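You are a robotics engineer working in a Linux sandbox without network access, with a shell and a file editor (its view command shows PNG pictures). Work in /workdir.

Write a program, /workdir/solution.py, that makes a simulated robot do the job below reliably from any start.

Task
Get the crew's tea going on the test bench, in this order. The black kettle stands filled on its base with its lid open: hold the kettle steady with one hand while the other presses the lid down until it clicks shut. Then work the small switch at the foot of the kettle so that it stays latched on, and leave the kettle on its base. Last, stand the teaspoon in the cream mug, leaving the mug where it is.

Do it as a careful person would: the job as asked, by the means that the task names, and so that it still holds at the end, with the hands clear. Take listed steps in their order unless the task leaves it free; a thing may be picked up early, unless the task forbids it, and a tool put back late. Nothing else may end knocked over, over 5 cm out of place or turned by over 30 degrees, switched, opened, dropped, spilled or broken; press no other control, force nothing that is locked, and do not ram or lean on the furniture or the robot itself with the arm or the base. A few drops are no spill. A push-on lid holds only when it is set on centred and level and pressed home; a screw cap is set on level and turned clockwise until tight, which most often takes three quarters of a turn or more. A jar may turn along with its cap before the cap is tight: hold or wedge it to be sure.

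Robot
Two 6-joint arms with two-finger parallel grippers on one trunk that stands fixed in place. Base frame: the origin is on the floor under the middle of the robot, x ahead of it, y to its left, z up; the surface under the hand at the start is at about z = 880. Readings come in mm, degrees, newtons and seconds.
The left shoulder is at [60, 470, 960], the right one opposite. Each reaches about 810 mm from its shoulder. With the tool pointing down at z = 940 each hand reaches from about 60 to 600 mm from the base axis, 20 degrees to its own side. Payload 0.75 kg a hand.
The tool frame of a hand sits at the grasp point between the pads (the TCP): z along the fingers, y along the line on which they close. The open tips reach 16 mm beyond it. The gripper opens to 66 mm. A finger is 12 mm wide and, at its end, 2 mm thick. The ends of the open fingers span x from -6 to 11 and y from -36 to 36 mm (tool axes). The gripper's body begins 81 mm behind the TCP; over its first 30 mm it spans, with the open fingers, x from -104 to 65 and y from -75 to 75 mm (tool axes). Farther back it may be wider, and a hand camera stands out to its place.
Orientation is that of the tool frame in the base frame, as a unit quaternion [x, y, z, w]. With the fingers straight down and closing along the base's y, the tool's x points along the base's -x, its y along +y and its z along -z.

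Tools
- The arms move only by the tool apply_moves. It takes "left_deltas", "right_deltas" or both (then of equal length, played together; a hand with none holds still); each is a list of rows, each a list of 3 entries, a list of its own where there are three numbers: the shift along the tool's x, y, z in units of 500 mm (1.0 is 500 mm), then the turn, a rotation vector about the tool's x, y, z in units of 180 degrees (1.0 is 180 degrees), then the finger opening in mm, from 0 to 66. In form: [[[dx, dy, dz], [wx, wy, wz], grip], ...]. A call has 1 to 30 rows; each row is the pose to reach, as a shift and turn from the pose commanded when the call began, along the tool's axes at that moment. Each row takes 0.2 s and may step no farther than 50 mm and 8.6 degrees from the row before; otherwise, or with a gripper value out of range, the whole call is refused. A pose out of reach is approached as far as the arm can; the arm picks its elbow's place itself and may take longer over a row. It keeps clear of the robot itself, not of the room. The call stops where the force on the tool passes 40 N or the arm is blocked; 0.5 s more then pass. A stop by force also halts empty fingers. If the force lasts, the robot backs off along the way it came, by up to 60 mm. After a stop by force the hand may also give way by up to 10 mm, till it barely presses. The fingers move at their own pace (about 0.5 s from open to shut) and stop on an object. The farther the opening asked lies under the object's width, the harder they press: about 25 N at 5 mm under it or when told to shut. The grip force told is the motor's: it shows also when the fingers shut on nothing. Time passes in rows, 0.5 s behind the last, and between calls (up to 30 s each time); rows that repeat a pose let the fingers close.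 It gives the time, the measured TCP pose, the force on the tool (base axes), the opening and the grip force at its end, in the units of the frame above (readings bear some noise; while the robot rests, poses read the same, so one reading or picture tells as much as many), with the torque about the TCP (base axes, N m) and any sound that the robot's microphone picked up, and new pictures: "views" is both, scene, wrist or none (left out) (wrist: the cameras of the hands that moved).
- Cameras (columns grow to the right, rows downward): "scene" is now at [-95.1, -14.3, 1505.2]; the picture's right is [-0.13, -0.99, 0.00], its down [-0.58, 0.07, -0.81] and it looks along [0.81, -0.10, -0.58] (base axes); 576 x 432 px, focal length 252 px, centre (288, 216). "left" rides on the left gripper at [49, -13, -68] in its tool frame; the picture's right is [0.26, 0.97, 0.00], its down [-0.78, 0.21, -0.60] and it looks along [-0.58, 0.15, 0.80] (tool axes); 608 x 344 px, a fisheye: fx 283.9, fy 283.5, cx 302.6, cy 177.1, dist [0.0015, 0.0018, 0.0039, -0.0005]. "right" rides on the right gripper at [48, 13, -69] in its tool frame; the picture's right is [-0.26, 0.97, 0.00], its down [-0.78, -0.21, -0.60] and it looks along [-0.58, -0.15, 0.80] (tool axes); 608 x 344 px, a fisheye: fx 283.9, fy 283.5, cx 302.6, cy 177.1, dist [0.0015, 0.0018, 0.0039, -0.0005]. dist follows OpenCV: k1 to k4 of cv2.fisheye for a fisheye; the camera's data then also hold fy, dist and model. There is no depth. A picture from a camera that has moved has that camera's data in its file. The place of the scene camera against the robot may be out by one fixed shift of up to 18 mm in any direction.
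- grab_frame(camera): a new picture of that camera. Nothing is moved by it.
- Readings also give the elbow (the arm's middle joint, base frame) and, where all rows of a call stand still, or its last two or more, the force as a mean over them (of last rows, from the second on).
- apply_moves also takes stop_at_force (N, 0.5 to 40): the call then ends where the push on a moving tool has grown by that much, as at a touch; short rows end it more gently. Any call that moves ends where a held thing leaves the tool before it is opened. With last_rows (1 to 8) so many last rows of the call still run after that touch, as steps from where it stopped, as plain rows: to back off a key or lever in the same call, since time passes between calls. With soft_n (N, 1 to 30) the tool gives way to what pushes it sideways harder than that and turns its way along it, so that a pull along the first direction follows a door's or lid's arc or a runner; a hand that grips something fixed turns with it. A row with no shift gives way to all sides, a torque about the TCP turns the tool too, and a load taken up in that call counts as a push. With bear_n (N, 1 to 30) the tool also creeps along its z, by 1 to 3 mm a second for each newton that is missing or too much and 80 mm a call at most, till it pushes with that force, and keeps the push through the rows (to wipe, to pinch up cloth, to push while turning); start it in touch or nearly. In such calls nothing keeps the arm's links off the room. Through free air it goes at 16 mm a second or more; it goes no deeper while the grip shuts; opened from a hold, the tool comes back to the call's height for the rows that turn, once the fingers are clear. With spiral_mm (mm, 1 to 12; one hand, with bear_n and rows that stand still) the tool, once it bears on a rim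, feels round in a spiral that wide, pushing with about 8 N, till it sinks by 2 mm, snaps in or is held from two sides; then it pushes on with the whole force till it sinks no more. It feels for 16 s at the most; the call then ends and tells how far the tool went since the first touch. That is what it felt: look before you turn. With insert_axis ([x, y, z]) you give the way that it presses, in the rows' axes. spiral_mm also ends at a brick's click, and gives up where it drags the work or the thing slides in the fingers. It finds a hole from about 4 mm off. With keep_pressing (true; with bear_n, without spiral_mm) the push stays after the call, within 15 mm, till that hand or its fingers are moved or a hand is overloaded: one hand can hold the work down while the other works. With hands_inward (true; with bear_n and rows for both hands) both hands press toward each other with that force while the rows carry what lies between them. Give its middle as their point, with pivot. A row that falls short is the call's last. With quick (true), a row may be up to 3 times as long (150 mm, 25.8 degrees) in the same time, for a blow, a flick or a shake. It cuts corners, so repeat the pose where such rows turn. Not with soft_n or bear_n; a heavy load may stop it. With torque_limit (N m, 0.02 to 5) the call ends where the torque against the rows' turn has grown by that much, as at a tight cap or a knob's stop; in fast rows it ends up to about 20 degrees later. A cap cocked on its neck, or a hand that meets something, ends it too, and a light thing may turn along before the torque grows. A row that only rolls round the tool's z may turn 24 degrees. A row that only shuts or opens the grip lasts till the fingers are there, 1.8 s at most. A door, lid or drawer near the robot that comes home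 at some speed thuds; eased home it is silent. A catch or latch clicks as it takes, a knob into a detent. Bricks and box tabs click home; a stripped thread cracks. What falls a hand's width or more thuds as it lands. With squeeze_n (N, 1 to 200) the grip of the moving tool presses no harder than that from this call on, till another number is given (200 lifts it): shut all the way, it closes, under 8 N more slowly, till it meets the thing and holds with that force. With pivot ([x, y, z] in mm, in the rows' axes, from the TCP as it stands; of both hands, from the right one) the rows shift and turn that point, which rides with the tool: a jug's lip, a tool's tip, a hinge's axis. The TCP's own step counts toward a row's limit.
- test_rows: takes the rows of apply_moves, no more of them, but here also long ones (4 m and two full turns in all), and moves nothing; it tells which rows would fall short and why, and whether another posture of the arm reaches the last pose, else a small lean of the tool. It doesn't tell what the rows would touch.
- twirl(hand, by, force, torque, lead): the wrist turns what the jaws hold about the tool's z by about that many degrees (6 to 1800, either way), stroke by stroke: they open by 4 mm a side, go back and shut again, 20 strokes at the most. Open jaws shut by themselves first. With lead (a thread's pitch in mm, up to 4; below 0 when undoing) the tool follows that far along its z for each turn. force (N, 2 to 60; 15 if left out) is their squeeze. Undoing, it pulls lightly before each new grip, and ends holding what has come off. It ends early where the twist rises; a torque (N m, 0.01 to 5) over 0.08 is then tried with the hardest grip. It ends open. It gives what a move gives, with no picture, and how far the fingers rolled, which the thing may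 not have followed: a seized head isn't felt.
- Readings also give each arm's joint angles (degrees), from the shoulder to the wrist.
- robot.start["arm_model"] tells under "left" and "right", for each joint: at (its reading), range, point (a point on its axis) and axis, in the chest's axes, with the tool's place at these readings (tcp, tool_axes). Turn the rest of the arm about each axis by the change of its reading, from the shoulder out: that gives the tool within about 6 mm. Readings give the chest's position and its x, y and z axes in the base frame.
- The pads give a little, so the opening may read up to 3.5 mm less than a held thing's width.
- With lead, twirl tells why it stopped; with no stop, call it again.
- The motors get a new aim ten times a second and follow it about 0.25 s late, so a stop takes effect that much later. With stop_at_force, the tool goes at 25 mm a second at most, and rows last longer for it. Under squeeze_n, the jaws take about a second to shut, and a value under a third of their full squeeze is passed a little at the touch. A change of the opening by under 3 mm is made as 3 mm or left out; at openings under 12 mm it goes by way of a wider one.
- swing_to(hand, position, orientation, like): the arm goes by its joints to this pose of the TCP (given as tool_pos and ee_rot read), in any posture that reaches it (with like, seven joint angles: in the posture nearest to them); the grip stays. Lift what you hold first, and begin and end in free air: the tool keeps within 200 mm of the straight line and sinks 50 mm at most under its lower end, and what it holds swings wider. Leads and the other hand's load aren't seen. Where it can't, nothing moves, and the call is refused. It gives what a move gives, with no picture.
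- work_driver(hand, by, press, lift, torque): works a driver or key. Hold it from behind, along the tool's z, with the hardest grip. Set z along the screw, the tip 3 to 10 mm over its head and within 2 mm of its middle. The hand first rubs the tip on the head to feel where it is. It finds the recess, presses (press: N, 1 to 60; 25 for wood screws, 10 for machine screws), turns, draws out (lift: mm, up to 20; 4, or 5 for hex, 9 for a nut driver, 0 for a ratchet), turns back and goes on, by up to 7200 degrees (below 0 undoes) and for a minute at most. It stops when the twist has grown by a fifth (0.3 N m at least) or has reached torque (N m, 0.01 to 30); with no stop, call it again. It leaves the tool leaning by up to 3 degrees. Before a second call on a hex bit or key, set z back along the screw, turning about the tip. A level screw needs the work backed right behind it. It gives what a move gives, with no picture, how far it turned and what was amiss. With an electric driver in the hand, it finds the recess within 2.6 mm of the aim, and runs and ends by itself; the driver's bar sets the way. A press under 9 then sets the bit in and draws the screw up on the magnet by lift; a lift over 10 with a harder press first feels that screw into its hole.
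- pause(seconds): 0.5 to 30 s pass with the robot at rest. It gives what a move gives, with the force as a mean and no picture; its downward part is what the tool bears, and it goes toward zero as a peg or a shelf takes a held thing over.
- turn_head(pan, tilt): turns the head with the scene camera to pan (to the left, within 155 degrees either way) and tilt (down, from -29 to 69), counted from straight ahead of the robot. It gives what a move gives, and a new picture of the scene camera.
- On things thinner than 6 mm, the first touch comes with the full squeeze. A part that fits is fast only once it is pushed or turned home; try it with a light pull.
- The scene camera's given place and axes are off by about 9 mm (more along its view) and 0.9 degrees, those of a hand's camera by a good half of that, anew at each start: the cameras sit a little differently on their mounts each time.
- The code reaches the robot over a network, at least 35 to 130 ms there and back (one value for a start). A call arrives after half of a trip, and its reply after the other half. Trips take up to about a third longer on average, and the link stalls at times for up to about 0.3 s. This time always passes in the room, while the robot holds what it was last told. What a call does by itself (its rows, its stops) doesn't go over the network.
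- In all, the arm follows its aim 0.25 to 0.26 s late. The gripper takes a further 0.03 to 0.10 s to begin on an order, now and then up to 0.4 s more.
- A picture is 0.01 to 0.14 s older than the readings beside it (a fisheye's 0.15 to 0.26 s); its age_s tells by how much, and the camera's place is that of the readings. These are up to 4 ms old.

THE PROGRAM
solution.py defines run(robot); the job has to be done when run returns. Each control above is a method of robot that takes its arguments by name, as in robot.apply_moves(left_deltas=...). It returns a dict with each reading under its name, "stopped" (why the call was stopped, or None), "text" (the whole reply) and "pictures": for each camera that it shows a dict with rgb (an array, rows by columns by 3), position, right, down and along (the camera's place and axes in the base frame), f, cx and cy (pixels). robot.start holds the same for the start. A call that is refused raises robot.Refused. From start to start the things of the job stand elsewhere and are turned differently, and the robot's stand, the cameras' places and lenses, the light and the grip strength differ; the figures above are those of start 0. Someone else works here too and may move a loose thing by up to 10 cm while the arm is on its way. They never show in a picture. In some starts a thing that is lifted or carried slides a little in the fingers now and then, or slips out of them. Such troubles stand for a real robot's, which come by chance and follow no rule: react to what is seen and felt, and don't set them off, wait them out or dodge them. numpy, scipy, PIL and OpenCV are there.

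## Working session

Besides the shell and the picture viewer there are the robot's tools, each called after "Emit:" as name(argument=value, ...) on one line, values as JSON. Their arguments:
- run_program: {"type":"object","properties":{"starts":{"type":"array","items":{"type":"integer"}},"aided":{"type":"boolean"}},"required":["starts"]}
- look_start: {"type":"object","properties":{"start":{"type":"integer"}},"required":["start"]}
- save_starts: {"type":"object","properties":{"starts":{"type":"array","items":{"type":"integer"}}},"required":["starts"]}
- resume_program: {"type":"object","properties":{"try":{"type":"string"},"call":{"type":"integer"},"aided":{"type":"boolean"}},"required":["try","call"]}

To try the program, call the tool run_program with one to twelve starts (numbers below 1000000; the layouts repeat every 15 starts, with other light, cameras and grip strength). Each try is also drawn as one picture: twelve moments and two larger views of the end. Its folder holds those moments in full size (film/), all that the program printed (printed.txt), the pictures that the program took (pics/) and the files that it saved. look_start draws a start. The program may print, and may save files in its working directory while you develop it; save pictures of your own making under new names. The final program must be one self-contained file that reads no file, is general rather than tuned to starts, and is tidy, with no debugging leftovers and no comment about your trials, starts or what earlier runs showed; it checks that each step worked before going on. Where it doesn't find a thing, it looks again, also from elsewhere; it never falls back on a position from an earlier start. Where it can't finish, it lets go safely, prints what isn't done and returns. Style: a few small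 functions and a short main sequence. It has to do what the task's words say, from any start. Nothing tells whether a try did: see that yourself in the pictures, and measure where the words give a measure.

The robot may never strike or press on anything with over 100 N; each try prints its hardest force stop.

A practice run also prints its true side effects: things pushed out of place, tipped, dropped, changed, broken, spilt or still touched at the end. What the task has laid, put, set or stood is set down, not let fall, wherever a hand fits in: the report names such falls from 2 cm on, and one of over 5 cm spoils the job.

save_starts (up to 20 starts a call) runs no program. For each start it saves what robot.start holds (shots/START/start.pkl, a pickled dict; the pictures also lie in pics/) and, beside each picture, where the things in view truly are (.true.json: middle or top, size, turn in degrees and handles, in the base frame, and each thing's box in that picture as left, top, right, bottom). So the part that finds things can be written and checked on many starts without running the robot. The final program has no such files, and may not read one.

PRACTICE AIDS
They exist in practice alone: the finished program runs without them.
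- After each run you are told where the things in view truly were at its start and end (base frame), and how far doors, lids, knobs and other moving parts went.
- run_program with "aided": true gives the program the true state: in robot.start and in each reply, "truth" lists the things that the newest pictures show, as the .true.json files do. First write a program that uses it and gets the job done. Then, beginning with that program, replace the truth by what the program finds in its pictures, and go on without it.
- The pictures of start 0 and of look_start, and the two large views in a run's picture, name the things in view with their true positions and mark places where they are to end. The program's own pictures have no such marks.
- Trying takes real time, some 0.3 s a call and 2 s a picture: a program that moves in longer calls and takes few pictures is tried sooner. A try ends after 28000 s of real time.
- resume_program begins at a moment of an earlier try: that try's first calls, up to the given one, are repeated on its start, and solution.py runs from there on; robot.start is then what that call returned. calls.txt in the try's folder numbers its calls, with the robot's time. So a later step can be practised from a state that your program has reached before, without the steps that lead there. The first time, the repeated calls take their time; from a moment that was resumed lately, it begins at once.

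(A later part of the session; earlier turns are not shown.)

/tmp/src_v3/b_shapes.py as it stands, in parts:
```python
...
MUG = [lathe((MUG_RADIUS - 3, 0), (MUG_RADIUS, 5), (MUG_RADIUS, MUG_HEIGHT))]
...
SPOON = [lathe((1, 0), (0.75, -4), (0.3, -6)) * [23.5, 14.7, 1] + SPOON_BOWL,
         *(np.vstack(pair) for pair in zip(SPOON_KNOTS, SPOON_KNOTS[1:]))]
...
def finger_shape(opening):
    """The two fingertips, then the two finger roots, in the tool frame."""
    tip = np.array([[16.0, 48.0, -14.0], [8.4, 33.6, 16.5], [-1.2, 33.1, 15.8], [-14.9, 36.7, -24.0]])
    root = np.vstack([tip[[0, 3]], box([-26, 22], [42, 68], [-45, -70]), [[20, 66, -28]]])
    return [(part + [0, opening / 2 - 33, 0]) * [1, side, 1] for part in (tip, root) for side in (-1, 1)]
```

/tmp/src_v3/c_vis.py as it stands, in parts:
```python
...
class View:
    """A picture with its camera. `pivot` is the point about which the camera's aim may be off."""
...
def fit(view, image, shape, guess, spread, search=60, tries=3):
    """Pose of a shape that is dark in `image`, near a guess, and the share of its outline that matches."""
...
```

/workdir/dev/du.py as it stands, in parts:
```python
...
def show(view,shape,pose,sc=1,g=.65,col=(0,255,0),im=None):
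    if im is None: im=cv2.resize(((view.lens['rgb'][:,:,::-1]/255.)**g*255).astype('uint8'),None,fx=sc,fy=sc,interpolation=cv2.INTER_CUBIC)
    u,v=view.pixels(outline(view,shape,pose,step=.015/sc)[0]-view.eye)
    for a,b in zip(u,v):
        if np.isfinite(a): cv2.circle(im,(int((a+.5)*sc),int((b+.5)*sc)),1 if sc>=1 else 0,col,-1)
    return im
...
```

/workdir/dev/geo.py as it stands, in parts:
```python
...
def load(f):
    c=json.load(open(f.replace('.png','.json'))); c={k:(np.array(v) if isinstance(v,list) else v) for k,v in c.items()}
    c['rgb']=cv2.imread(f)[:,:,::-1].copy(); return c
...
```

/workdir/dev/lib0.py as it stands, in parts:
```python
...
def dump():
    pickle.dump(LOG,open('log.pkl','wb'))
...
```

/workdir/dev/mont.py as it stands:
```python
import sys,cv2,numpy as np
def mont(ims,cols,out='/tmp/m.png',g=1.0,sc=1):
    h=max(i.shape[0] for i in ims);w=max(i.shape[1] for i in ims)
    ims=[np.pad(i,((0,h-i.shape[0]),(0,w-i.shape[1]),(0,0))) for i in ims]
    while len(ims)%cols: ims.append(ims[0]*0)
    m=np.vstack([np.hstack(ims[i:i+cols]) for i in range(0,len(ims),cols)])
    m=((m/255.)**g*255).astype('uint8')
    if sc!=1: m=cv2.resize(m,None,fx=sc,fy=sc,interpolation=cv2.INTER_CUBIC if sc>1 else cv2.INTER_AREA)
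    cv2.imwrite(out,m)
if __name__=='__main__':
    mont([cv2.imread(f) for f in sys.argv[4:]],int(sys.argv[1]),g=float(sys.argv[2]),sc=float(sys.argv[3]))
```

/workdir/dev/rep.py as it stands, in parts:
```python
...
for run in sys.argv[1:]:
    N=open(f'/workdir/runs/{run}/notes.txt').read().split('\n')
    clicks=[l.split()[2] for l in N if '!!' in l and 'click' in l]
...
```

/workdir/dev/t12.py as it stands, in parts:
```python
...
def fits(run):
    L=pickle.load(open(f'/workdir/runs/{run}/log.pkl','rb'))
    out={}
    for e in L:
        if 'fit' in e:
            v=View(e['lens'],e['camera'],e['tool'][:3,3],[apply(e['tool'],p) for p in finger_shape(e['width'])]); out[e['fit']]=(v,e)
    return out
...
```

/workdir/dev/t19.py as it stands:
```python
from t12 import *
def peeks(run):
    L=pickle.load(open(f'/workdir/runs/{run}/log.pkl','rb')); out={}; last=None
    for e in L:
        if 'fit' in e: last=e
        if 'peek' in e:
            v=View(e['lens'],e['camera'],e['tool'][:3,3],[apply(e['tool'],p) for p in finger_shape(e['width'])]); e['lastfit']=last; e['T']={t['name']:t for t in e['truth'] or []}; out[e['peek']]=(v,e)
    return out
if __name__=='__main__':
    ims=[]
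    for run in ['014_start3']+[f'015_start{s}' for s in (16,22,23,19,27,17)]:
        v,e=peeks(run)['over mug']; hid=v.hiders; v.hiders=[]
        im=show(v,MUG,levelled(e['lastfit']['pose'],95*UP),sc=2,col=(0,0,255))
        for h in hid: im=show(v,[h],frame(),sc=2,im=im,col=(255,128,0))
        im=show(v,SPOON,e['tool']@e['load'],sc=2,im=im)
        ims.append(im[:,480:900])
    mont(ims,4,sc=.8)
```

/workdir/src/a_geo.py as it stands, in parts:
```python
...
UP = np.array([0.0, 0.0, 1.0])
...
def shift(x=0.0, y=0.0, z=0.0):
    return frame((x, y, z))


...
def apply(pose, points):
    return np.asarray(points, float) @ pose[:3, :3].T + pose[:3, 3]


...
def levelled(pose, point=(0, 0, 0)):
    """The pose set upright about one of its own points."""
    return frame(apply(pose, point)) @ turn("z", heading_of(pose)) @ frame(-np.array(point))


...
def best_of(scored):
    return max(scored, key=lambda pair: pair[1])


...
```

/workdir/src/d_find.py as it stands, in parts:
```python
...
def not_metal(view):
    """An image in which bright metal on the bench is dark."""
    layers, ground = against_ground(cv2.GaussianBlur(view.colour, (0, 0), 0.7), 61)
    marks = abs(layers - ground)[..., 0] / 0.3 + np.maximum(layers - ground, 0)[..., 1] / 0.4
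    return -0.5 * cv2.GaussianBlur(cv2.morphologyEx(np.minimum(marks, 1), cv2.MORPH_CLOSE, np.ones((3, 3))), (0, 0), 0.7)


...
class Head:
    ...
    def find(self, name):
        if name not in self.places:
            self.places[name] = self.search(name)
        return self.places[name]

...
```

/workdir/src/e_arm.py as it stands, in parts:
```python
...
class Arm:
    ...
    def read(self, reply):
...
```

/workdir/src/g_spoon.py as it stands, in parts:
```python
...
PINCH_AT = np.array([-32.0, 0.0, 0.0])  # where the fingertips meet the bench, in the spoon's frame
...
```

```bash
cd /workdir/dev; python3 rep.py 021_start45 021_start40 021_start58 021_start36; for r in 021_start45 021_start58; do echo == $r; sed -n '/^pinch/,$p' ../runs/$r/notes.txt | cut -c1-190 | head -48; done
```

```text
021_start45 clicks 43.90 85.70 end 130.10 lamp 0.01 0.50 slant 10 load 0.55 20 below 182 0.14 shows minfit 0.43 rough 0.72 spoon 0.73 0.34 0.39 0.34 0.34 0.36 0.19 over mug [ -4   7 104]
        !! right 125.70 None stopped in row 16 (right hand): the held thing left the tool; the commanded pose is now the measured one
      TROUBLE the right hand was stopped: stopped in row 16 (right hand): the held thing left the tool; the commanded pose is now the measured one
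      TROUBLE the spoon was not found
021_start40 clicks 42.20 91.50 end 138.40 lamp 0.04 0.47 slant 10 load 0.82 0 below 254 0.71 shows 0.82 minfit 0.63 rough 0.78 spoon 0.84 over mug [  4  -7 142] in mug [ 3 -3 21] w 6.5 6.2
021_start58 clicks 44.80 87.30 end 230.60 lamp 0.02 0.54 slant 10 load 0.07 -13 0.10 -14 0.04 -1 0.04 0 0.04 0 below 103 0.00 113 0.00 108 0.00 98 0.00 102 0.00 shows minfit 0.79 rough 0.52 spoon 0.79 over mug [  4  15 141]
      TROUBLE the mug is no longer under the spoon
      TROUBLE the mug is no longer under the spoon
      TROUBLE the mug is no longer under the spoon
      TROUBLE the mug is no longer under the spoon
      TROUBLE the mug is no longer under the spoon
021_start36 clicks 44.40 87.50 end 140.10 lamp -0.00 0.53 slant 10 load 0.71 -1 below 343 0.50 shows 0.88 minfit 0.67 rough 0.58 spoon 0.80 over mug [-13  14 139] in mug [-14  13  21] w 6.5 6.5
== 021_start45
pinch 37 0
  rough 0.72 [ 364.8 -147.   880. ]
fit 8 r [ 399.6 -163.   877.3] [  0.1   1.3 -23.7] moved at tcp [ 8.3 -4.2 -0.2] 0.88
   mv r t 99.00 [ 337.3 -134.4  943.5] err [-0.1  1.2  1.7] 0.30 f [-0.3  2.2  5.7] w 65.50 q [ 67.  17.  98. -40.  71. 106.]
fit 9 r [ 391.2 -155.6  880.3] [ -0.4  -0.6 -24.5] moved at tcp [-8.5  8.7 -0.5] 0.66
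   mv r t 100.90 [ 359.9 -141.7  908.9] err [ 0.4 -0.5 -2. ] 0.30 f [0.  1.7 6. ] w 37.70 q [ 63.  21.  99. -41.  65. 107.]
peek 85 low w 37.70 ettle:[417  70 994]/-90.0/0 e lid:-0.0 witch:14.0 spoon:[ 413 -152  887]/-23.0/0 mug:[ 367 -311  927]/-53.0/0
fit 10 r [ 384.9 -149.7  880.3] [ -0.5  -1.6 -22.8] moved at tcp [-7.3  5.4 -0.7] 0.43
   mv r t 102.60 [ 354.  -136.8  903.6] err [ 1.2 -0.6 -0.3] 0.60 f [1.5 2.4 5.9] w 23.50 q [ 64.  21. 100. -42.  64. 108.]
   mv r t 103.70 [ 352.7 -136.6  900.8] err [-0.1 -0.4  0.9] 0.20 f [0.1 0.2 5. ] w 23.50 q [ 64.  22. 100. -42.  64. 108.]
   mv r t 104.90 [ 352.1 -135.7  896.1] err [-0.7  0.5  0.2] 0.20 f [1.3 0.8 5.2] w 23.50 q [ 65.  22. 100. -42.  63. 109.]
   mv r t 106.00 [ 352.5 -136.   894.4] err [-0.3  0.2  2.5] 0.50 f [-1.9  1.9  9.8] w 24.10 q [ 65.  22. 101. -43.  63. 109.]
   mv r t 107.20 [ 352.9 -135.7  894.4] err [0.1 0.5 6.5] 0.60 f [-5.3  0.8 18.4] w 24.90 q [ 65.  22. 101. -43.  63. 110.]
   mv r t 108.10 [ 352.7 -135.8  894.3] err [-0.1  0.4 -3.6] 0.60 f [-6.  -3.3 10.8] w 24.40 q [ 65.  22. 101. -43.  63. 109.]
peek 93 touched w 24.40 ettle:[417  70 994]/-90.0/0 e lid:-0.0 witch:14.0 spoon:[ 413 -152  887]/-23.0/0 mug:[ 367 -311  927]/-53.0/0
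peek 94 pinched w 8.40 ettle:[417  70 994]/-90.0/0 e lid:-0.0 witch:14.0 spoon:[ 414 -152  887]/-23.0/4 mug:[ 367 -311  927]/-53.0/0
   mv r t 112.40 [ 354.3 -135.4 1028.6] err [ 1.2  1.3 -5.6] 0.70 f [ 0.8  0.6 -9.1] w 8.40 q [ 64.  13.  86. -37.  81.  94.]
peek 96 lifted w 8.40 ettle:[417  70 994]/-90.0/0 e lid:-0.0 witch:14.0 spoon:[ 417 -154 1017]/-23.0/6 mug:[ 367 -311  927]/-53.0/0
standing plans [(21, 75), (25, 90), (28, 60), (30, 105)]
fit 11 r [ 353.1 -283.   891.9] [ 3.4  0.1 -0.1] moved at tcp [ 3.1 -1.2  6.6] 0.95
   mv r t 119.10 [ 332.5 -371.6 1127.6] err [ 1.3 -0.9  0.8] 0.30 f [-8.7  0.2 -8.4] w 8.40 q [ -3. -22. 106.  34.  88. 103.]
fit 12 r [ 352.4 -283.6  891.8] [ 3.2  0.2 -0.1] moved at tcp [-0.2 -8.  -5. ] 0.94
peek 101 sighted w 8.40 ettle:[417  70 994]/-90.0/0 e lid:-0.0 witch:14.0 spoon:[ 330 -378 1053]/-106.0/77 mug:[ 367 -311  927]/-53.0/0
load 0.55 20
   mv r t 121.00 [ 354.3 -284.1 1128.8] err [ 0.3 -0.1  0.2] 0.40 f [-8.7 -4.8 -4.9] w 8.40 q [ 13. -17. 104.  37.  75. 114.]
peek 104 over mug w 8.40 ettle:[417  70 994]/-90.0/0 e lid:-0.0 witch:14.0 spoon:[ 354 -282 1054]/-109.0/84 mug:[ 367 -311  927]/-53.0/0
below 182 0.14
  !! right 125.70 None stopped in row 16 (right hand): the held thing left the tool; the commanded pose is now the measured one
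TROUBLE the right hand was stopped: stopped in row 16 (right hand): the held thing left the tool; the commanded pose is now the measured one
   mv r t 128.80 [ 335.9 -344.5 1077.6] err [ 0.2  0.6 -1.3] 0.40 f [ 1.9  2.8 -7.2] w 65.80 q [ -0. -22. 118.  41.  76.  97.]
   mv r t 130.10 [ 335.5 -344.7 1150.4] err [-0.4 -0.2  0.4] 0.30 f [-9.6  0.9 -8.7] w 65.80 q [ -1. -22. 104.  40.  86. 106.]
survey kettle [408.1 111.9 885.9] -1 0.96
survey mug [ 350.6 -295.9  882.7] 0 0.97
survey spoon [ 610. -284.  880.] 132 0.34
survey spoon [ 616. -278.  880.] 132 0.39
survey spoon [ 620. -292.  880.] 140 0.34
survey spoon [ 618. -284.  880.] 132 0.34
survey spoon [ 578. -220.  880.] -64 0.36
survey spoon [644. 600. 880.] 96 0.19
TROUBLE the spoon was not found
== 021_start58
pinch 0 0
  rough 0.52 [ 274.3 -123.   880. ]
fit 8 r [ 280.2 -150.9  880.6] [ -0.8   0.5 -75.8] moved at tcp [0.5 4.1 0.3] 0.82
   mv r t 100.10 [ 273.1 -131.2  950.3] err [-1.3 -3.1 -0.7] 0.40 f [2.6 0.5 6.5] w 65.70 q [ 58.  11.  97.  -0.  72. 134.]
fit 9 r [ 281.  -153.5  881.5] [ -1.7  -0.3 -75.8] moved at tcp [ 1.7 -0.9  1.1] 0.87
   mv r t 102.00 [ 274.3 -129.3  908.6] err [-0.9  1.4 -0.4] 0.40 f [0.5 1.6 7.1] w 37.80 q [ 58.  14. 101.   0.  64. 133.]
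peek 66 low w 37.80 ettle:[369  68 994]/-88.0/0 e lid:-0.0 witch:14.0 spoon:[ 284 -153  887]/-73.0/0 mug:[ 448 -145  927]/-92.0/0
fit 10 r [ 281.4 -154.1  882.1] [ -2.   -0.3 -75.7] moved at tcp [0.9 0.2 1.5] 0.84
   mv r t 103.70 [ 276.5 -130.7  901.9] err [ 0.9  0.6 -0.1] 0.30 f [-1.2  0.6  4.2] w 23.70 q [ 57.  15. 102.  -0.  64. 133.]
   mv r t 104.90 [ 275.7 -131.7  898.4] err [ 0.1 -0.4  0.4] 0.10 f [0.2 2.1 5.9] w 23.70 q [ 57.  15. 102.   0.  63. 133.]
   mv r t 106.10 [ 275.9 -131.5  896.7] err [ 0.3 -0.2  2.7] 0.00 f [ 0.7  1.  12.8] w 24.10 q [ 57.  15. 102.   0.  63. 133.]
   mv r t 107.30 [ 276.3 -131.3  896.7] err [0.7 0.  6.7] 0.50 f [ 1.2  0.7 23. ] w 25.00 q [ 57.  15. 103.   0.  62. 133.]
   mv r t 108.30 [ 276.1 -131.5  896.7] err [ 0.5 -0.2  0.7] 0.50 f [ 2.8  4.3 17.4] w 24.60 q [ 57.  15. 103.   0.  62. 133.]
peek 73 touched w 24.60 ettle:[369  68 994]/-88.0/0 e lid:-0.0 witch:14.0 spoon:[ 284 -153  887]/-73.0/0 mug:[ 448 -145  927]/-92.0/0
peek 74 pinched w 6.70 ettle:[369  68 994]/-88.0/0 e lid:-0.0 witch:14.0 spoon:[ 283 -153  887]/-72.0/2 mug:[ 448 -145  927]/-92.0/0
   mv r t 112.50 [ 275.6 -130.3 1032.4] err [ 1.   0.5 -4.2] 0.40 f [ 1.2  0.3 -8.8] w 6.50 q [ 58.   8.  85.   0.  86. 134.]
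peek 76 lifted w 6.50 ettle:[369  68 994]/-88.0/0 e lid:-0.0 witch:14.0 spoon:[ 284 -152 1022]/-73.0/4 mug:[ 448 -145  927]/-92.0/0
standing plans [(59, 75), (63, 60), (67, 90), (79, 105)]
fit 11 r [ 444.6 -122.5  889.7] [2.3 2.3 0.4] moved at tcp [-24.3  -2.7   7. ] 0.85
   mv r t 117.40 [ 429.5 -209.6 1123.5] err [ 2.3 -1.1 -1.1] 0.50 f [15.8  5.4  7.3] w 6.50 q [ 24.   3.  81.  28.  75. 126.]
fit 12 r [ 445.5 -121.1  884.2] [1.7 1.5 0.5] moved at tcp [ 3.2 -1.9 -7.5] 0.83
peek 81 sighted w 6.50 ettle:[369  68 994]/-88.0/0 e lid:-0.0 witch:14.0 spoon:[ 427 -223 1100]/-100.0/37 mug:[ 448 -145  927]/-92.0/0
load 0.07 -13
   mv r t 120.80 [ 447.8 -118.1 1110.6] err [-1.4  1.4  0.9] 0.50 f [ 1.8 -1.8  4.8] w 6.50 q [ 26.   6. 103.  91.  48.  74.]
peek 84 over mug w 6.50 ettle:[369  68 994]/-88.0/0 e lid:-0.0 witch:14.0 spoon:[ 448 -110 1084]/-80.0/81 mug:[ 448 -145  927]/-92.0/0
below 103 0.00
TROUBLE the mug is no longer under the spoon
   mv r t 122.30 [ 448.  -117.2 1147.8] err [ 0.2  0.9 -2.2] 0.30 f [ 1.   2.8 -7.7] w 6.50 q [26.  5. 98. 85. 49. 83.]
survey kettle [375.9 104.1 895.8] 2 0.99
survey mug [ 479.  -130.1  882.1] 0 0.93
standing plans [(74, 75), (79, 90), (80, 60), (86, 105)]
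fit 13 r [ 445.3 -119.5  891.1] [2.7 2.1 0.4] moved at tcp [-24.6  -0.8   7.4] 0.90
   mv r t 139.00 [ 429.  -205.6 1122.5] err [ 1.6  0.7 -3.4] 0.60 f [16.1  5.7  7.8] w 6.50 q [ 24.   3.  81.  27.  74. 127.]
fit 14 r [ 445.6 -120.7  882.8] [1.8 1.5 0.5] moved at tcp [  2.9  -3.8 -10.3] 0.81
peek 94 sighted w 6.50 ettle:[369  68 994]/-88.0/0 e lid:-0.0 witch:14.0 spoon:[ 427 -217 1100]/-101.0/37 mug:[ 448 -145  927]/-92.0/0
load 0.10 -14
   mv r t 142.40 [ 447.4 -120.1 1110.8] err [-1.8 -0.9  2.5] 0.50 f [0.9 0.9 5.2] w 6.30 q [ 25.   6. 103.  91.  49.  74.]
peek 97 over mug w 6.30 ettle:[369  68 994]/-88.0/0 e lid:-0.0 witch:14.0 spoon:[ 447 -111 1087]/-79.0/82 mug:[ 448 -145  927]/-92.0/0
below 113 0.00
TROUBLE the mug is no longer under the spoon
   mv r t 143.90 [ 447.9 -119.1 1147.9] err [ 0.5  1.  -2.1] 0.30 f [ 1.2  0.1 -8.2] w 6.30 q [25.  5. 98. 86. 49. 83.]
survey kettle [375.7 104.1 896.2] 2 0.98
survey mug [ 479.1 -130.   882.2] 0 0.93
standing plans [(74, 75), (79, 90), (80, 60), (86, 105)]
fit 15 r [ 445.1 -121.4  889.9] [2.7 2.1 0.5] moved at tcp [-24.7  -2.5   6.2] 0.89
   mv r t 160.50 [ 428.7 -207.3 1123. ] err [ 1.2  0.9 -1.7] 0.70 f [16.2  5.4  7.2] w 6.30 q [ 24.   3.  82.  28.  74. 126.]
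fit 16 r [ 444.9 -121.4  885.1] [2.  1.2 0.4] moved at tcp [ 1.  -3.6 -7.3] 0.85
peek 107 sighted w 6.30 ettle:[369  68 994]/-88.0/0 e lid:-0.0 witch:14.0 spoon:[ 427 -216 1101]/-101.0/38 mug:[ 448 -145  927]/-92.0/0
```

```bash
cd /workdir/dev; cat t12.py | head -40; cat > t31.py <<'E'
from t19 import *
ims=[]
for run in sys.argv[2:]:
    L=pickle.load(open(f'/workdir/runs/{run}/log.pkl','rb')); last=None; done=set()
    for e in L:
        if 'fit' in e: last=e
        if e.get('peek') in sys.argv[1].split(',') and e['peek'] not in done:
            done.add(e['peek'])
            v=View(e['lens'],e['camera'],e['tool'][:3,3],[]); im=None
            if e['peek'] in ('sighted','over mug','in mug'): im=show(v,MUG,levelled(last['pose'],95*UP),col=(0,0,255))
            else: im=show(v,SPOON,last['pose'],col=(0,0,255))
            if e['load'] is not None: im=show(v,SPOON,e['tool']@e['load'],im=im)
            ims.append(im)
mont(ims,len(sys.argv[1].split(',')),sc=.85)
E
python3 t31.py 'lifted,sighted,over mug' 021_start58 021_start45 021_start36
```

```text
from du import *
def fits(run):
    L=pickle.load(open(f'/workdir/runs/{run}/log.pkl','rb'))
    out={}
    for e in L:
        if 'fit' in e:
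            v=View(e['lens'],e['camera'],e['tool'][:3,3],[apply(e['tool'],p) for p in finger_shape(e['width'])]); out[e['fit']]=(v,e)
    return out
if __name__=='__main__':
    ims=[]
    for run,k in (('012_start3',7),('011_start12',4)):
        F=fits(run); print(F.keys()); v,e=F[k]
        ims.append(show(v,kettle_shape(82),e['pose'],sc=3)[:450,200:1400])
    mont(ims,1)
```

```bash
cd /workdir/dev; grep -n "def mont" -A12 du.py; ls -la /tmp/*.png /tmp/*.jpg 2>/dev/null | tail -3
```

```text
-rw-r--r-- 1 agent agent 2361199 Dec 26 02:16 /tmp/m1.png
-rw-r--r-- 1 agent agent 1227510 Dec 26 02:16 /tmp/m2.png
-rw-r--r-- 1 agent agent 1503300 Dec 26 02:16 /tmp/z.png
```

```bash
cd /workdir/dev; cat du.py; grep -rn "def mont" -A10 *.py | head -30
```

```text
import sys,pickle,json,glob,re,time
for f in sorted(glob.glob('/workdir/src/[a-y]_*.py')): exec(compile(open(f).read(),f,'exec'))
from mont import mont
np.set_printoptions(precision=1,suppress=True,linewidth=200)
def loadpic(f):
    c=json.load(open(f.replace('.png','.json'))); c={k:(np.array(v) if isinstance(v,list) else v) for k,v in c.items()}
    c['rgb']=cv2.imread(f)[:,:,::-1].copy(); return c
def shot(n):
    d=pickle.load(open(f'/workdir/shots/{n}/start.pkl','rb'))
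    T={t['name']:t for t in json.load(open(glob.glob(f'/workdir/shots/{n}/pics/*scene.true.json')[0]))['things']}
    return d,T
def mugc(t):
    a=np.radians(t['yaw']); return np.array(t['centre'])-[19*np.cos(a),19*np.sin(a),47]
def show(view,shape,pose,sc=1,g=.65,col=(0,255,0),im=None):
    if im is None: im=cv2.resize(((view.lens['rgb'][:,:,::-1]/255.)**g*255).astype('uint8'),None,fx=sc,fy=sc,interpolation=cv2.INTER_CUBIC)
    u,v=view.pixels(outline(view,shape,pose,step=.015/sc)[0]-view.eye)
    for a,b in zip(u,v):
        if np.isfinite(a): cv2.circle(im,(int((a+.5)*sc),int((b+.5)*sc)),1 if sc>=1 else 0,col,-1)
    return im
def note(*a,**k): pass
logreply=notemove=notefit=peek=note
class Fake:
    def __init__(s,n): s.start=shot(n)[0]
mont.py:2:def mont(ims,cols,out='/tmp/m.png',g=1.0,sc=1):
mont.py-3-    h=max(i.shape[0] for i in ims);w=max(i.shape[1] for i in ims)
mont.py-4-    ims=[np.pad(i,((0,h-i.shape[0]),(0,w-i.shape[1]),(0,0))) for i in ims]
mont.py-5-    while len(ims)%cols: ims.append(ims[0]*0)
mont.py-6-    m=np.vstack([np.hstack(ims[i:i+cols]) for i in range(0,len(ims),cols)])
mont.py-7-    m=((m/255.)**g*255).astype('uint8')
mont.py-8-    if sc!=1: m=cv2.resize(m,None,fx=sc,fy=sc,interpolation=cv2.INTER_CUBIC if sc>1 else cv2.INTER_AREA)
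mont.py-9-    cv2.imwrite(out,m)
mont.py-10-if __name__=='__main__':
mont.py-11-    mont([cv2.imread(f) for f in sys.argv[4:]],int(sys.argv[1]),g=float(sys.argv[2]),sc=float(sys.argv[3]))
```

View /tmp/m.png

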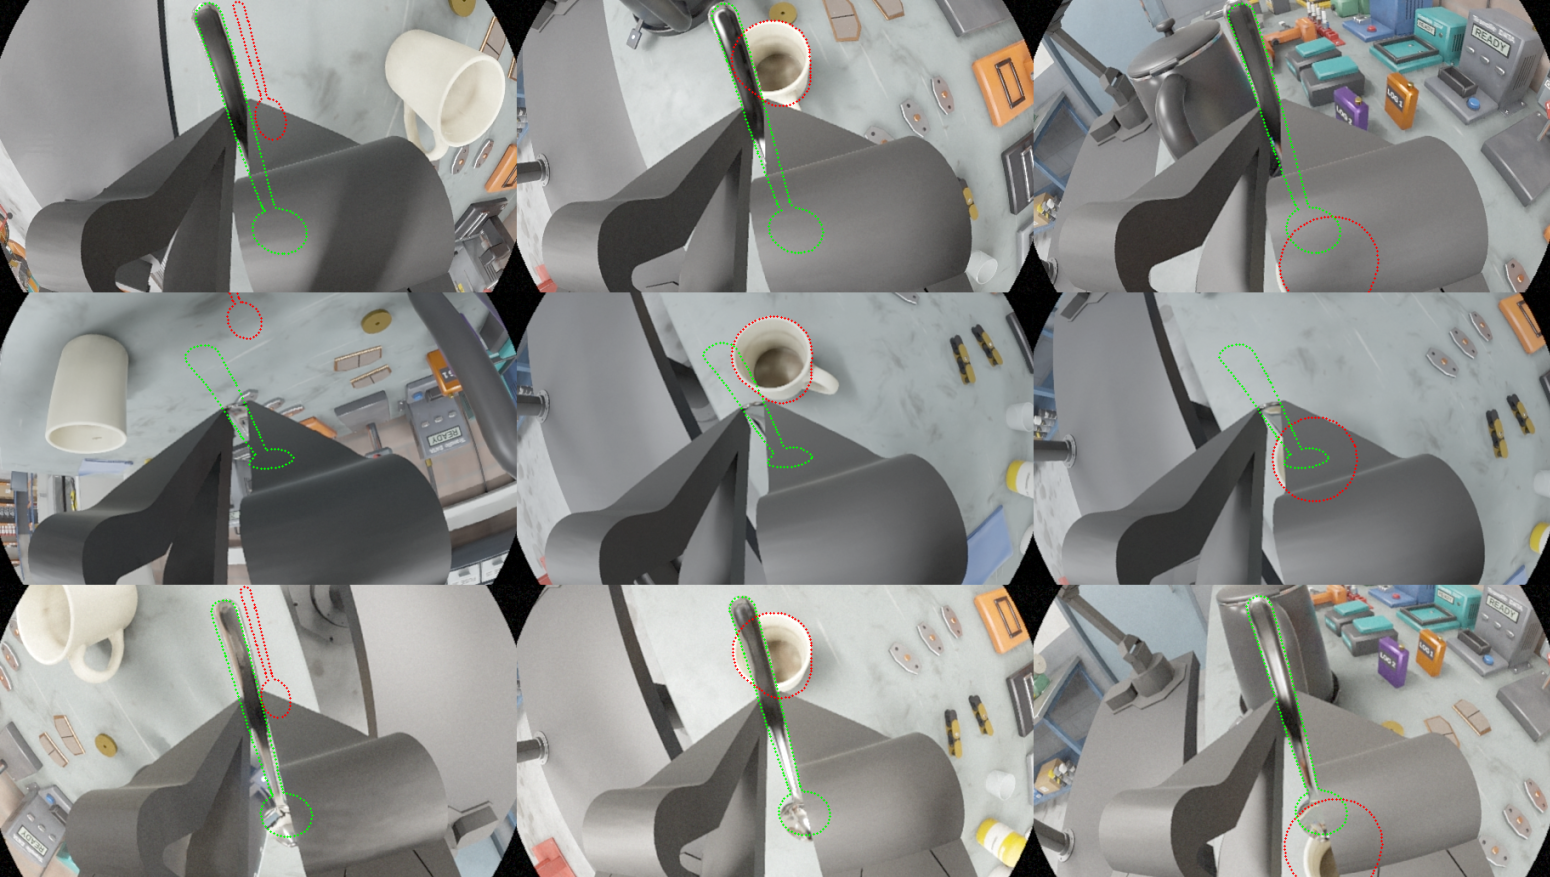

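```bash
cd /workdir/dev; python3 - <<'E'
from t19 import *
ims=[]
for run in ('021_start45','021_start40'):
    F=fits(run)
    for k in (8,9,10):
        v,e=F[k]; im=show(v,SPOON,e['guess'],col=(0,0,255),sc=2); im=show(v,SPOON,e['pose'],im=im,sc=2); ims.append(im[:460,300:950])
mont(ims,3,sc=.8)
E
sed -n '/^pinch/,$p' ../runs/021_start40/notes.txt | cut -c1-150 | grep -v "  mv" | head -12
```

```text
pinch 37 0
  rough 0.78 [286.1 -66.2 880. ]
fit 8 r [313.6 -63.9 883.5] [-0.  -1.5  4.4] moved at tcp [-7.7 -0.9  0.1] 0.82
fit 9 r [303.1 -69.9 878.9] [-0.5  1.   5.2] moved at tcp [-9.3 -6.4  0.2] 0.69
peek 88 low w 38.00 ettle:[375  70 994]/-92.0/0 e lid:-0.0 witch:14.0 spoon:[309 -88 887]/1.0/0 mug:[ 391 -272  927]/-77.0/0
fit 10 r [302.2 -71.6 882.5] [-0.8 -3.9  5.3] moved at tcp [-2.9 -1.5  0.1] 0.63
peek 94 touched w 23.20 ettle:[375  70 994]/-92.0/0 e lid:-0.0 witch:14.0 spoon:[309 -88 887]/1.0/0 mug:[ 391 -272  927]/-77.0/0
peek 95 pinched w 6.50 ettle:[375  70 994]/-92.0/0 e lid:-0.0 witch:14.0 spoon:[309 -86 887]/2.0/1 mug:[ 391 -272  927]/-77.0/0
peek 97 lifted w 6.50 ettle:[375  70 994]/-92.0/0 e lid:-0.0 witch:14.0 spoon:[ 305  -83 1020]/3.0/3 mug:[ 391 -272  927]/-77.0/0
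standing plans [(21, 75), (24, 90), (28, 60), (29, 105)]
fit 11 r [ 395.4 -262.5  881.6] [-1.2 -1.6  0.1] moved at tcp [-5.2 -3.9  2.6] 0.80
fit 12 r [ 395.2 -263.3  882.1] [-1.  -1.6  0.1] moved at tcp [-4.   1.2  1.2] 0.76
```

View /tmp/m.png

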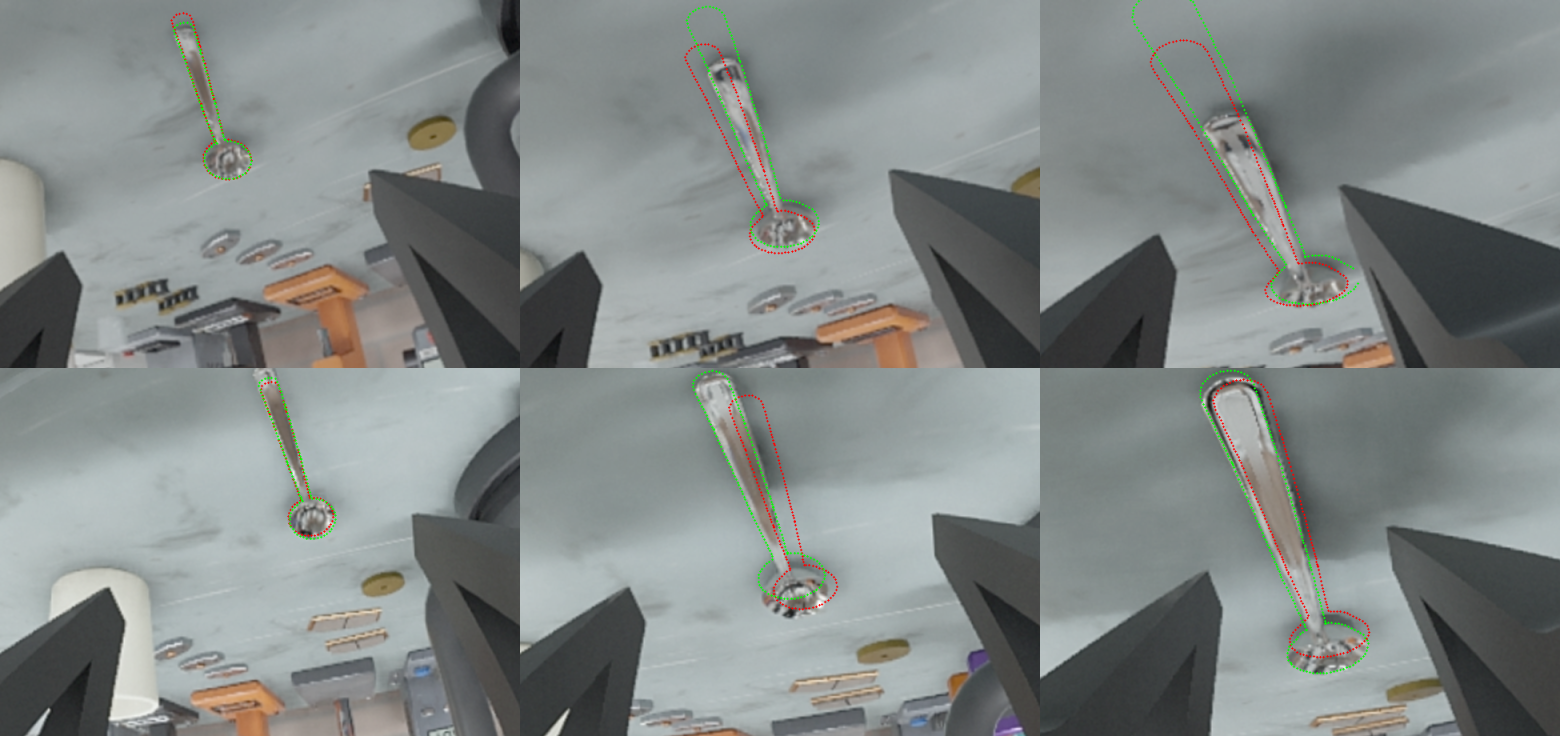

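```bash
cd /workdir/dev; cat > t32.py <<'E'
from t19 import *
import os
from multiprocessing import Pool
def job(run):
    out=[]
    try: F=fits(run)
    except Exception: return out
    for k,(v,e) in F.items():
        if abs(e['guess'][2,3]-880)>6 or e['width']<30: continue
        N=[l for l in open(f'/workdir/runs/{run}/notes.txt') if l.startswith(f'fit {k} ')]
        # spoon fits: tool points steeply with the camera near the bench
        txt=open(f'/workdir/runs/{run}/notes.txt').read()
        i=txt.find(f'fit {k} '); a=txt.rfind('rough',0,i); b=txt.rfind('standing plans',0,i)
        if a<0 or b>a: continue
        img=not_metal(v); t=time.time()
        R=[fit(v,img,SPOON,e['guess']@shift(dx),[10,10,1.5,4,2,2,2],24,2) for dx in (0,-10,10,-20,20)]
        p,m=best_of(R)
        d=apply(np.linalg.inv(levelled(e['pose'],PINCH_AT)),apply(p,PINCH_AT))-PINCH_AT
        out.append((run,k,float(N[0].split()[-1]),round(float(m),2),d,[round(float(r[1]),2) for r in R],time.time()-t,p))
    return out
if __name__=='__main__':
    runs=[r for r in sorted(os.listdir('/workdir/runs')) if r[:3]>='017']
    res=sum(Pool(8).map(job,runs),[]); pickle.dump(res,open('/tmp/t32.pkl','wb'))
    for r in res:
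        if abs(r[4][:2]).max()>2.5 or r[3]<.7: print(*r[:6])
    print(len(res),np.mean([r[6] for r in res]))
E
nproc; OMP_NUM_THREADS=1 python3 t32.py
```

```text
2
018_start36 17 0.83 0.88 [  4.8   0.2 -11.3] [0.87, 0.86, 0.88, 0.87, 0.84]
018_start40 12 0.91 0.91 [ 11.5   0.4 -14.3] [0.89, 0.89, 0.84, 0.91, 0.87]
019_start40 8 0.85 0.93 [-3.1 -0.3  0.9] [0.85, 0.93, 0.85, 0.91, 0.81]
019_start40 13 0.77 0.77 [-5.3 -0.1  0.6] [0.77, 0.76, 0.75, 0.77, 0.71]
019_start40 14 0.84 0.94 [-8.5 -0.1  2. ] [0.84, 0.94, 0.85, 0.93, 0.79]
019_start40 15 0.73 0.8 [-10.9  -0.2   0.6] [0.73, 0.78, 0.75, 0.8, 0.74]
019_start40 19 0.79 0.79 [-2.6 -0.1  0.3] [0.79, 0.79, 0.76, 0.78, 0.74]
019_start40 22 0.68 0.71 [-2.6 -0.1  0.2] [0.68, 0.67, 0.69, 0.71, 0.59]
019_start40 23 0.89 0.92 [-3.8 -0.1  1.4] [0.92, 0.92, 0.87, 0.92, 0.82]
019_start40 25 0.69 0.7 [-3.2  0.2  0.6] [0.69, 0.68, 0.66, 0.7, 0.65]
019_start41 10 0.69 0.69 [-0.  0.  0.] [0.69, 0.69, 0.68, 0.55, 0.62]
021_start40 8 0.82 0.92 [-8.2  0.1  2.1] [0.82, 0.85, 0.78, 0.92, 0.75]
021_start40 9 0.69 0.69 [-0.1  0.4  2.7] [0.69, 0.69, 0.69, 0.69, 0.68]
021_start40 10 0.63 0.65 [21.8 -0.6 -0.4] [0.63, 0.65, 0.63, 0.62, 0.65]
021_start45 8 0.88 0.89 [-19.    1.    4.9] [0.86, 0.89, 0.88, 0.89, 0.87]
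021_start45 9 0.66 0.76 [15.5 -0.5 -1.5] [0.66, 0.69, 0.73, 0.67, 0.76]
021_start45 10 0.43 0.62 [23.5 -1.3 -0. ] [0.43, 0.39, 0.62, 0.42, 0.62]
44 1.7621736418117175
```

```bash
cd /workdir/dev; python3 - <<'E'
from t19 import *
ims=[]
for run in ('021_start58','021_start45','021_start36','021_start40'):
    L=pickle.load(open(f'/workdir/runs/{run}/log.pkl','rb')); e=[e for e in L if e.get('peek')=='over mug'][0]
    v=View(e['lens'],e['camera'],e['tool'][:3,3],[]); im=None
    print(e['camera'],apply(np.linalg.inv(e['tool']),v.eye),e['width'])
    for h,c in zip(finger_shape(e['width']),((0,255,0),(0,255,0),(0,0,255),(255,0,0))): im=show(v,[h],e['tool'],sc=2,im=im,col=c)
    ims.append(im[:,400:850])
mont(ims,4,sc=.85)
E
```

```text
[4.6 0.2 3.8] [ 43.6  17.2 -66.7] 6.5
[ 4.6 -3.3  4.4] [ 46.9  17.3 -63.3] 8.4
[ 0.4 -0.8 -1.3] [ 48.3  12.9 -70.5] 6.5
[-4.7  3.5  1.5] [ 45.8   7.  -69.8] 6.5
```

View /tmp/m.png

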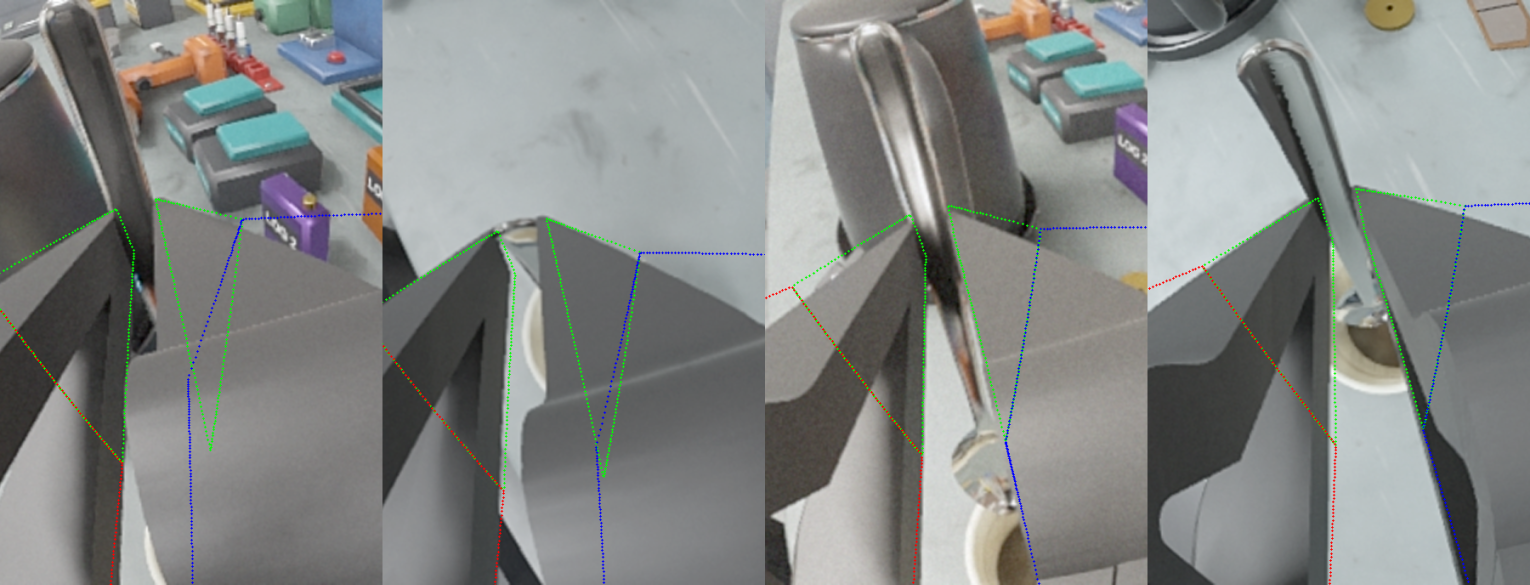

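```bash
cd /workdir/dev; python3 - <<'E'
from t19 import *
def ray(v,u,w):
    L=v.lens; x=(u-L['cx'])/v.f; y=(w-L['cy'])/L['fy']; t=np.hypot(x,y)
    return v.axes@np.array([x/t*np.sin(t),y/t*np.sin(t),np.cos(t)])
for run,pts in (('021_start58',[(130,362),(127,430),(160,585)]),('021_start45',[(527-382,410),(523-382,470),(555-382,585)]),('021_start36',[(985-765,362),(1008-765,450),(1038-765,585)])):
    L=pickle.load(open(f'/workdir/runs/{run}/log.pkl','rb')); e=[e for e in L if e.get('peek')=='over mug'][0]
    v=View(e['lens'],e['camera'],e['tool'][:3,3],[]); I=np.linalg.inv(e['tool']); eye=apply(I,v.eye)
    for a,b in pts:
        r=I[:3,:3]@ray(v,(a/.85+400)/2,b/.85/2)
        print(run,*[(eye+r*(x-eye[0])/r[0])+[0,33-e['width']/2,0] for x in (15,20,25,30)])
E
```

```text
021_start58 [ 15.   35.  -34.6] [ 20.   37.1 -40.2] [ 25.   39.2 -45.8] [ 30.   41.3 -51.5]
021_start58 [ 15.   35.3 -42.7] [ 20.   37.4 -46.9] [ 25.   39.4 -51.1] [ 30.   41.4 -55.3]
021_start58 [ 15.   38.4 -56. ] [ 20.   39.9 -57.9] [ 25.   41.4 -59.8] [ 30.   42.9 -61.6]
021_start45 [ 15.   34.8 -34.7] [ 20.   36.6 -39.2] [ 25.   38.4 -43.6] [ 30.   40.1 -48.1]
021_start45 [ 15.   34.8 -41.2] [ 20.   36.5 -44.7] [ 25.   38.3 -48.2] [ 30.   40.1 -51.6]
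021_start45 [ 15.   37.5 -51.6] [ 20.   38.9 -53.4] [ 25.   40.2 -55.3] [ 30.   41.6 -57.1]
021_start36 [ 15.   38.5 -35.9] [ 20.   39.1 -41.1] [ 25.   39.7 -46.3] [ 30.   40.4 -51.5]
021_start36 [ 15.   39.7 -47. ] [ 20.   40.1 -50.5] [ 25.   40.6 -54. ] [ 30.   41.  -57.6]
021_start36 [ 15.   40.8 -59.1] [ 20.   41.  -60.8] [ 25.   41.3 -62.5] [ 30.   41.6 -64.2]
```

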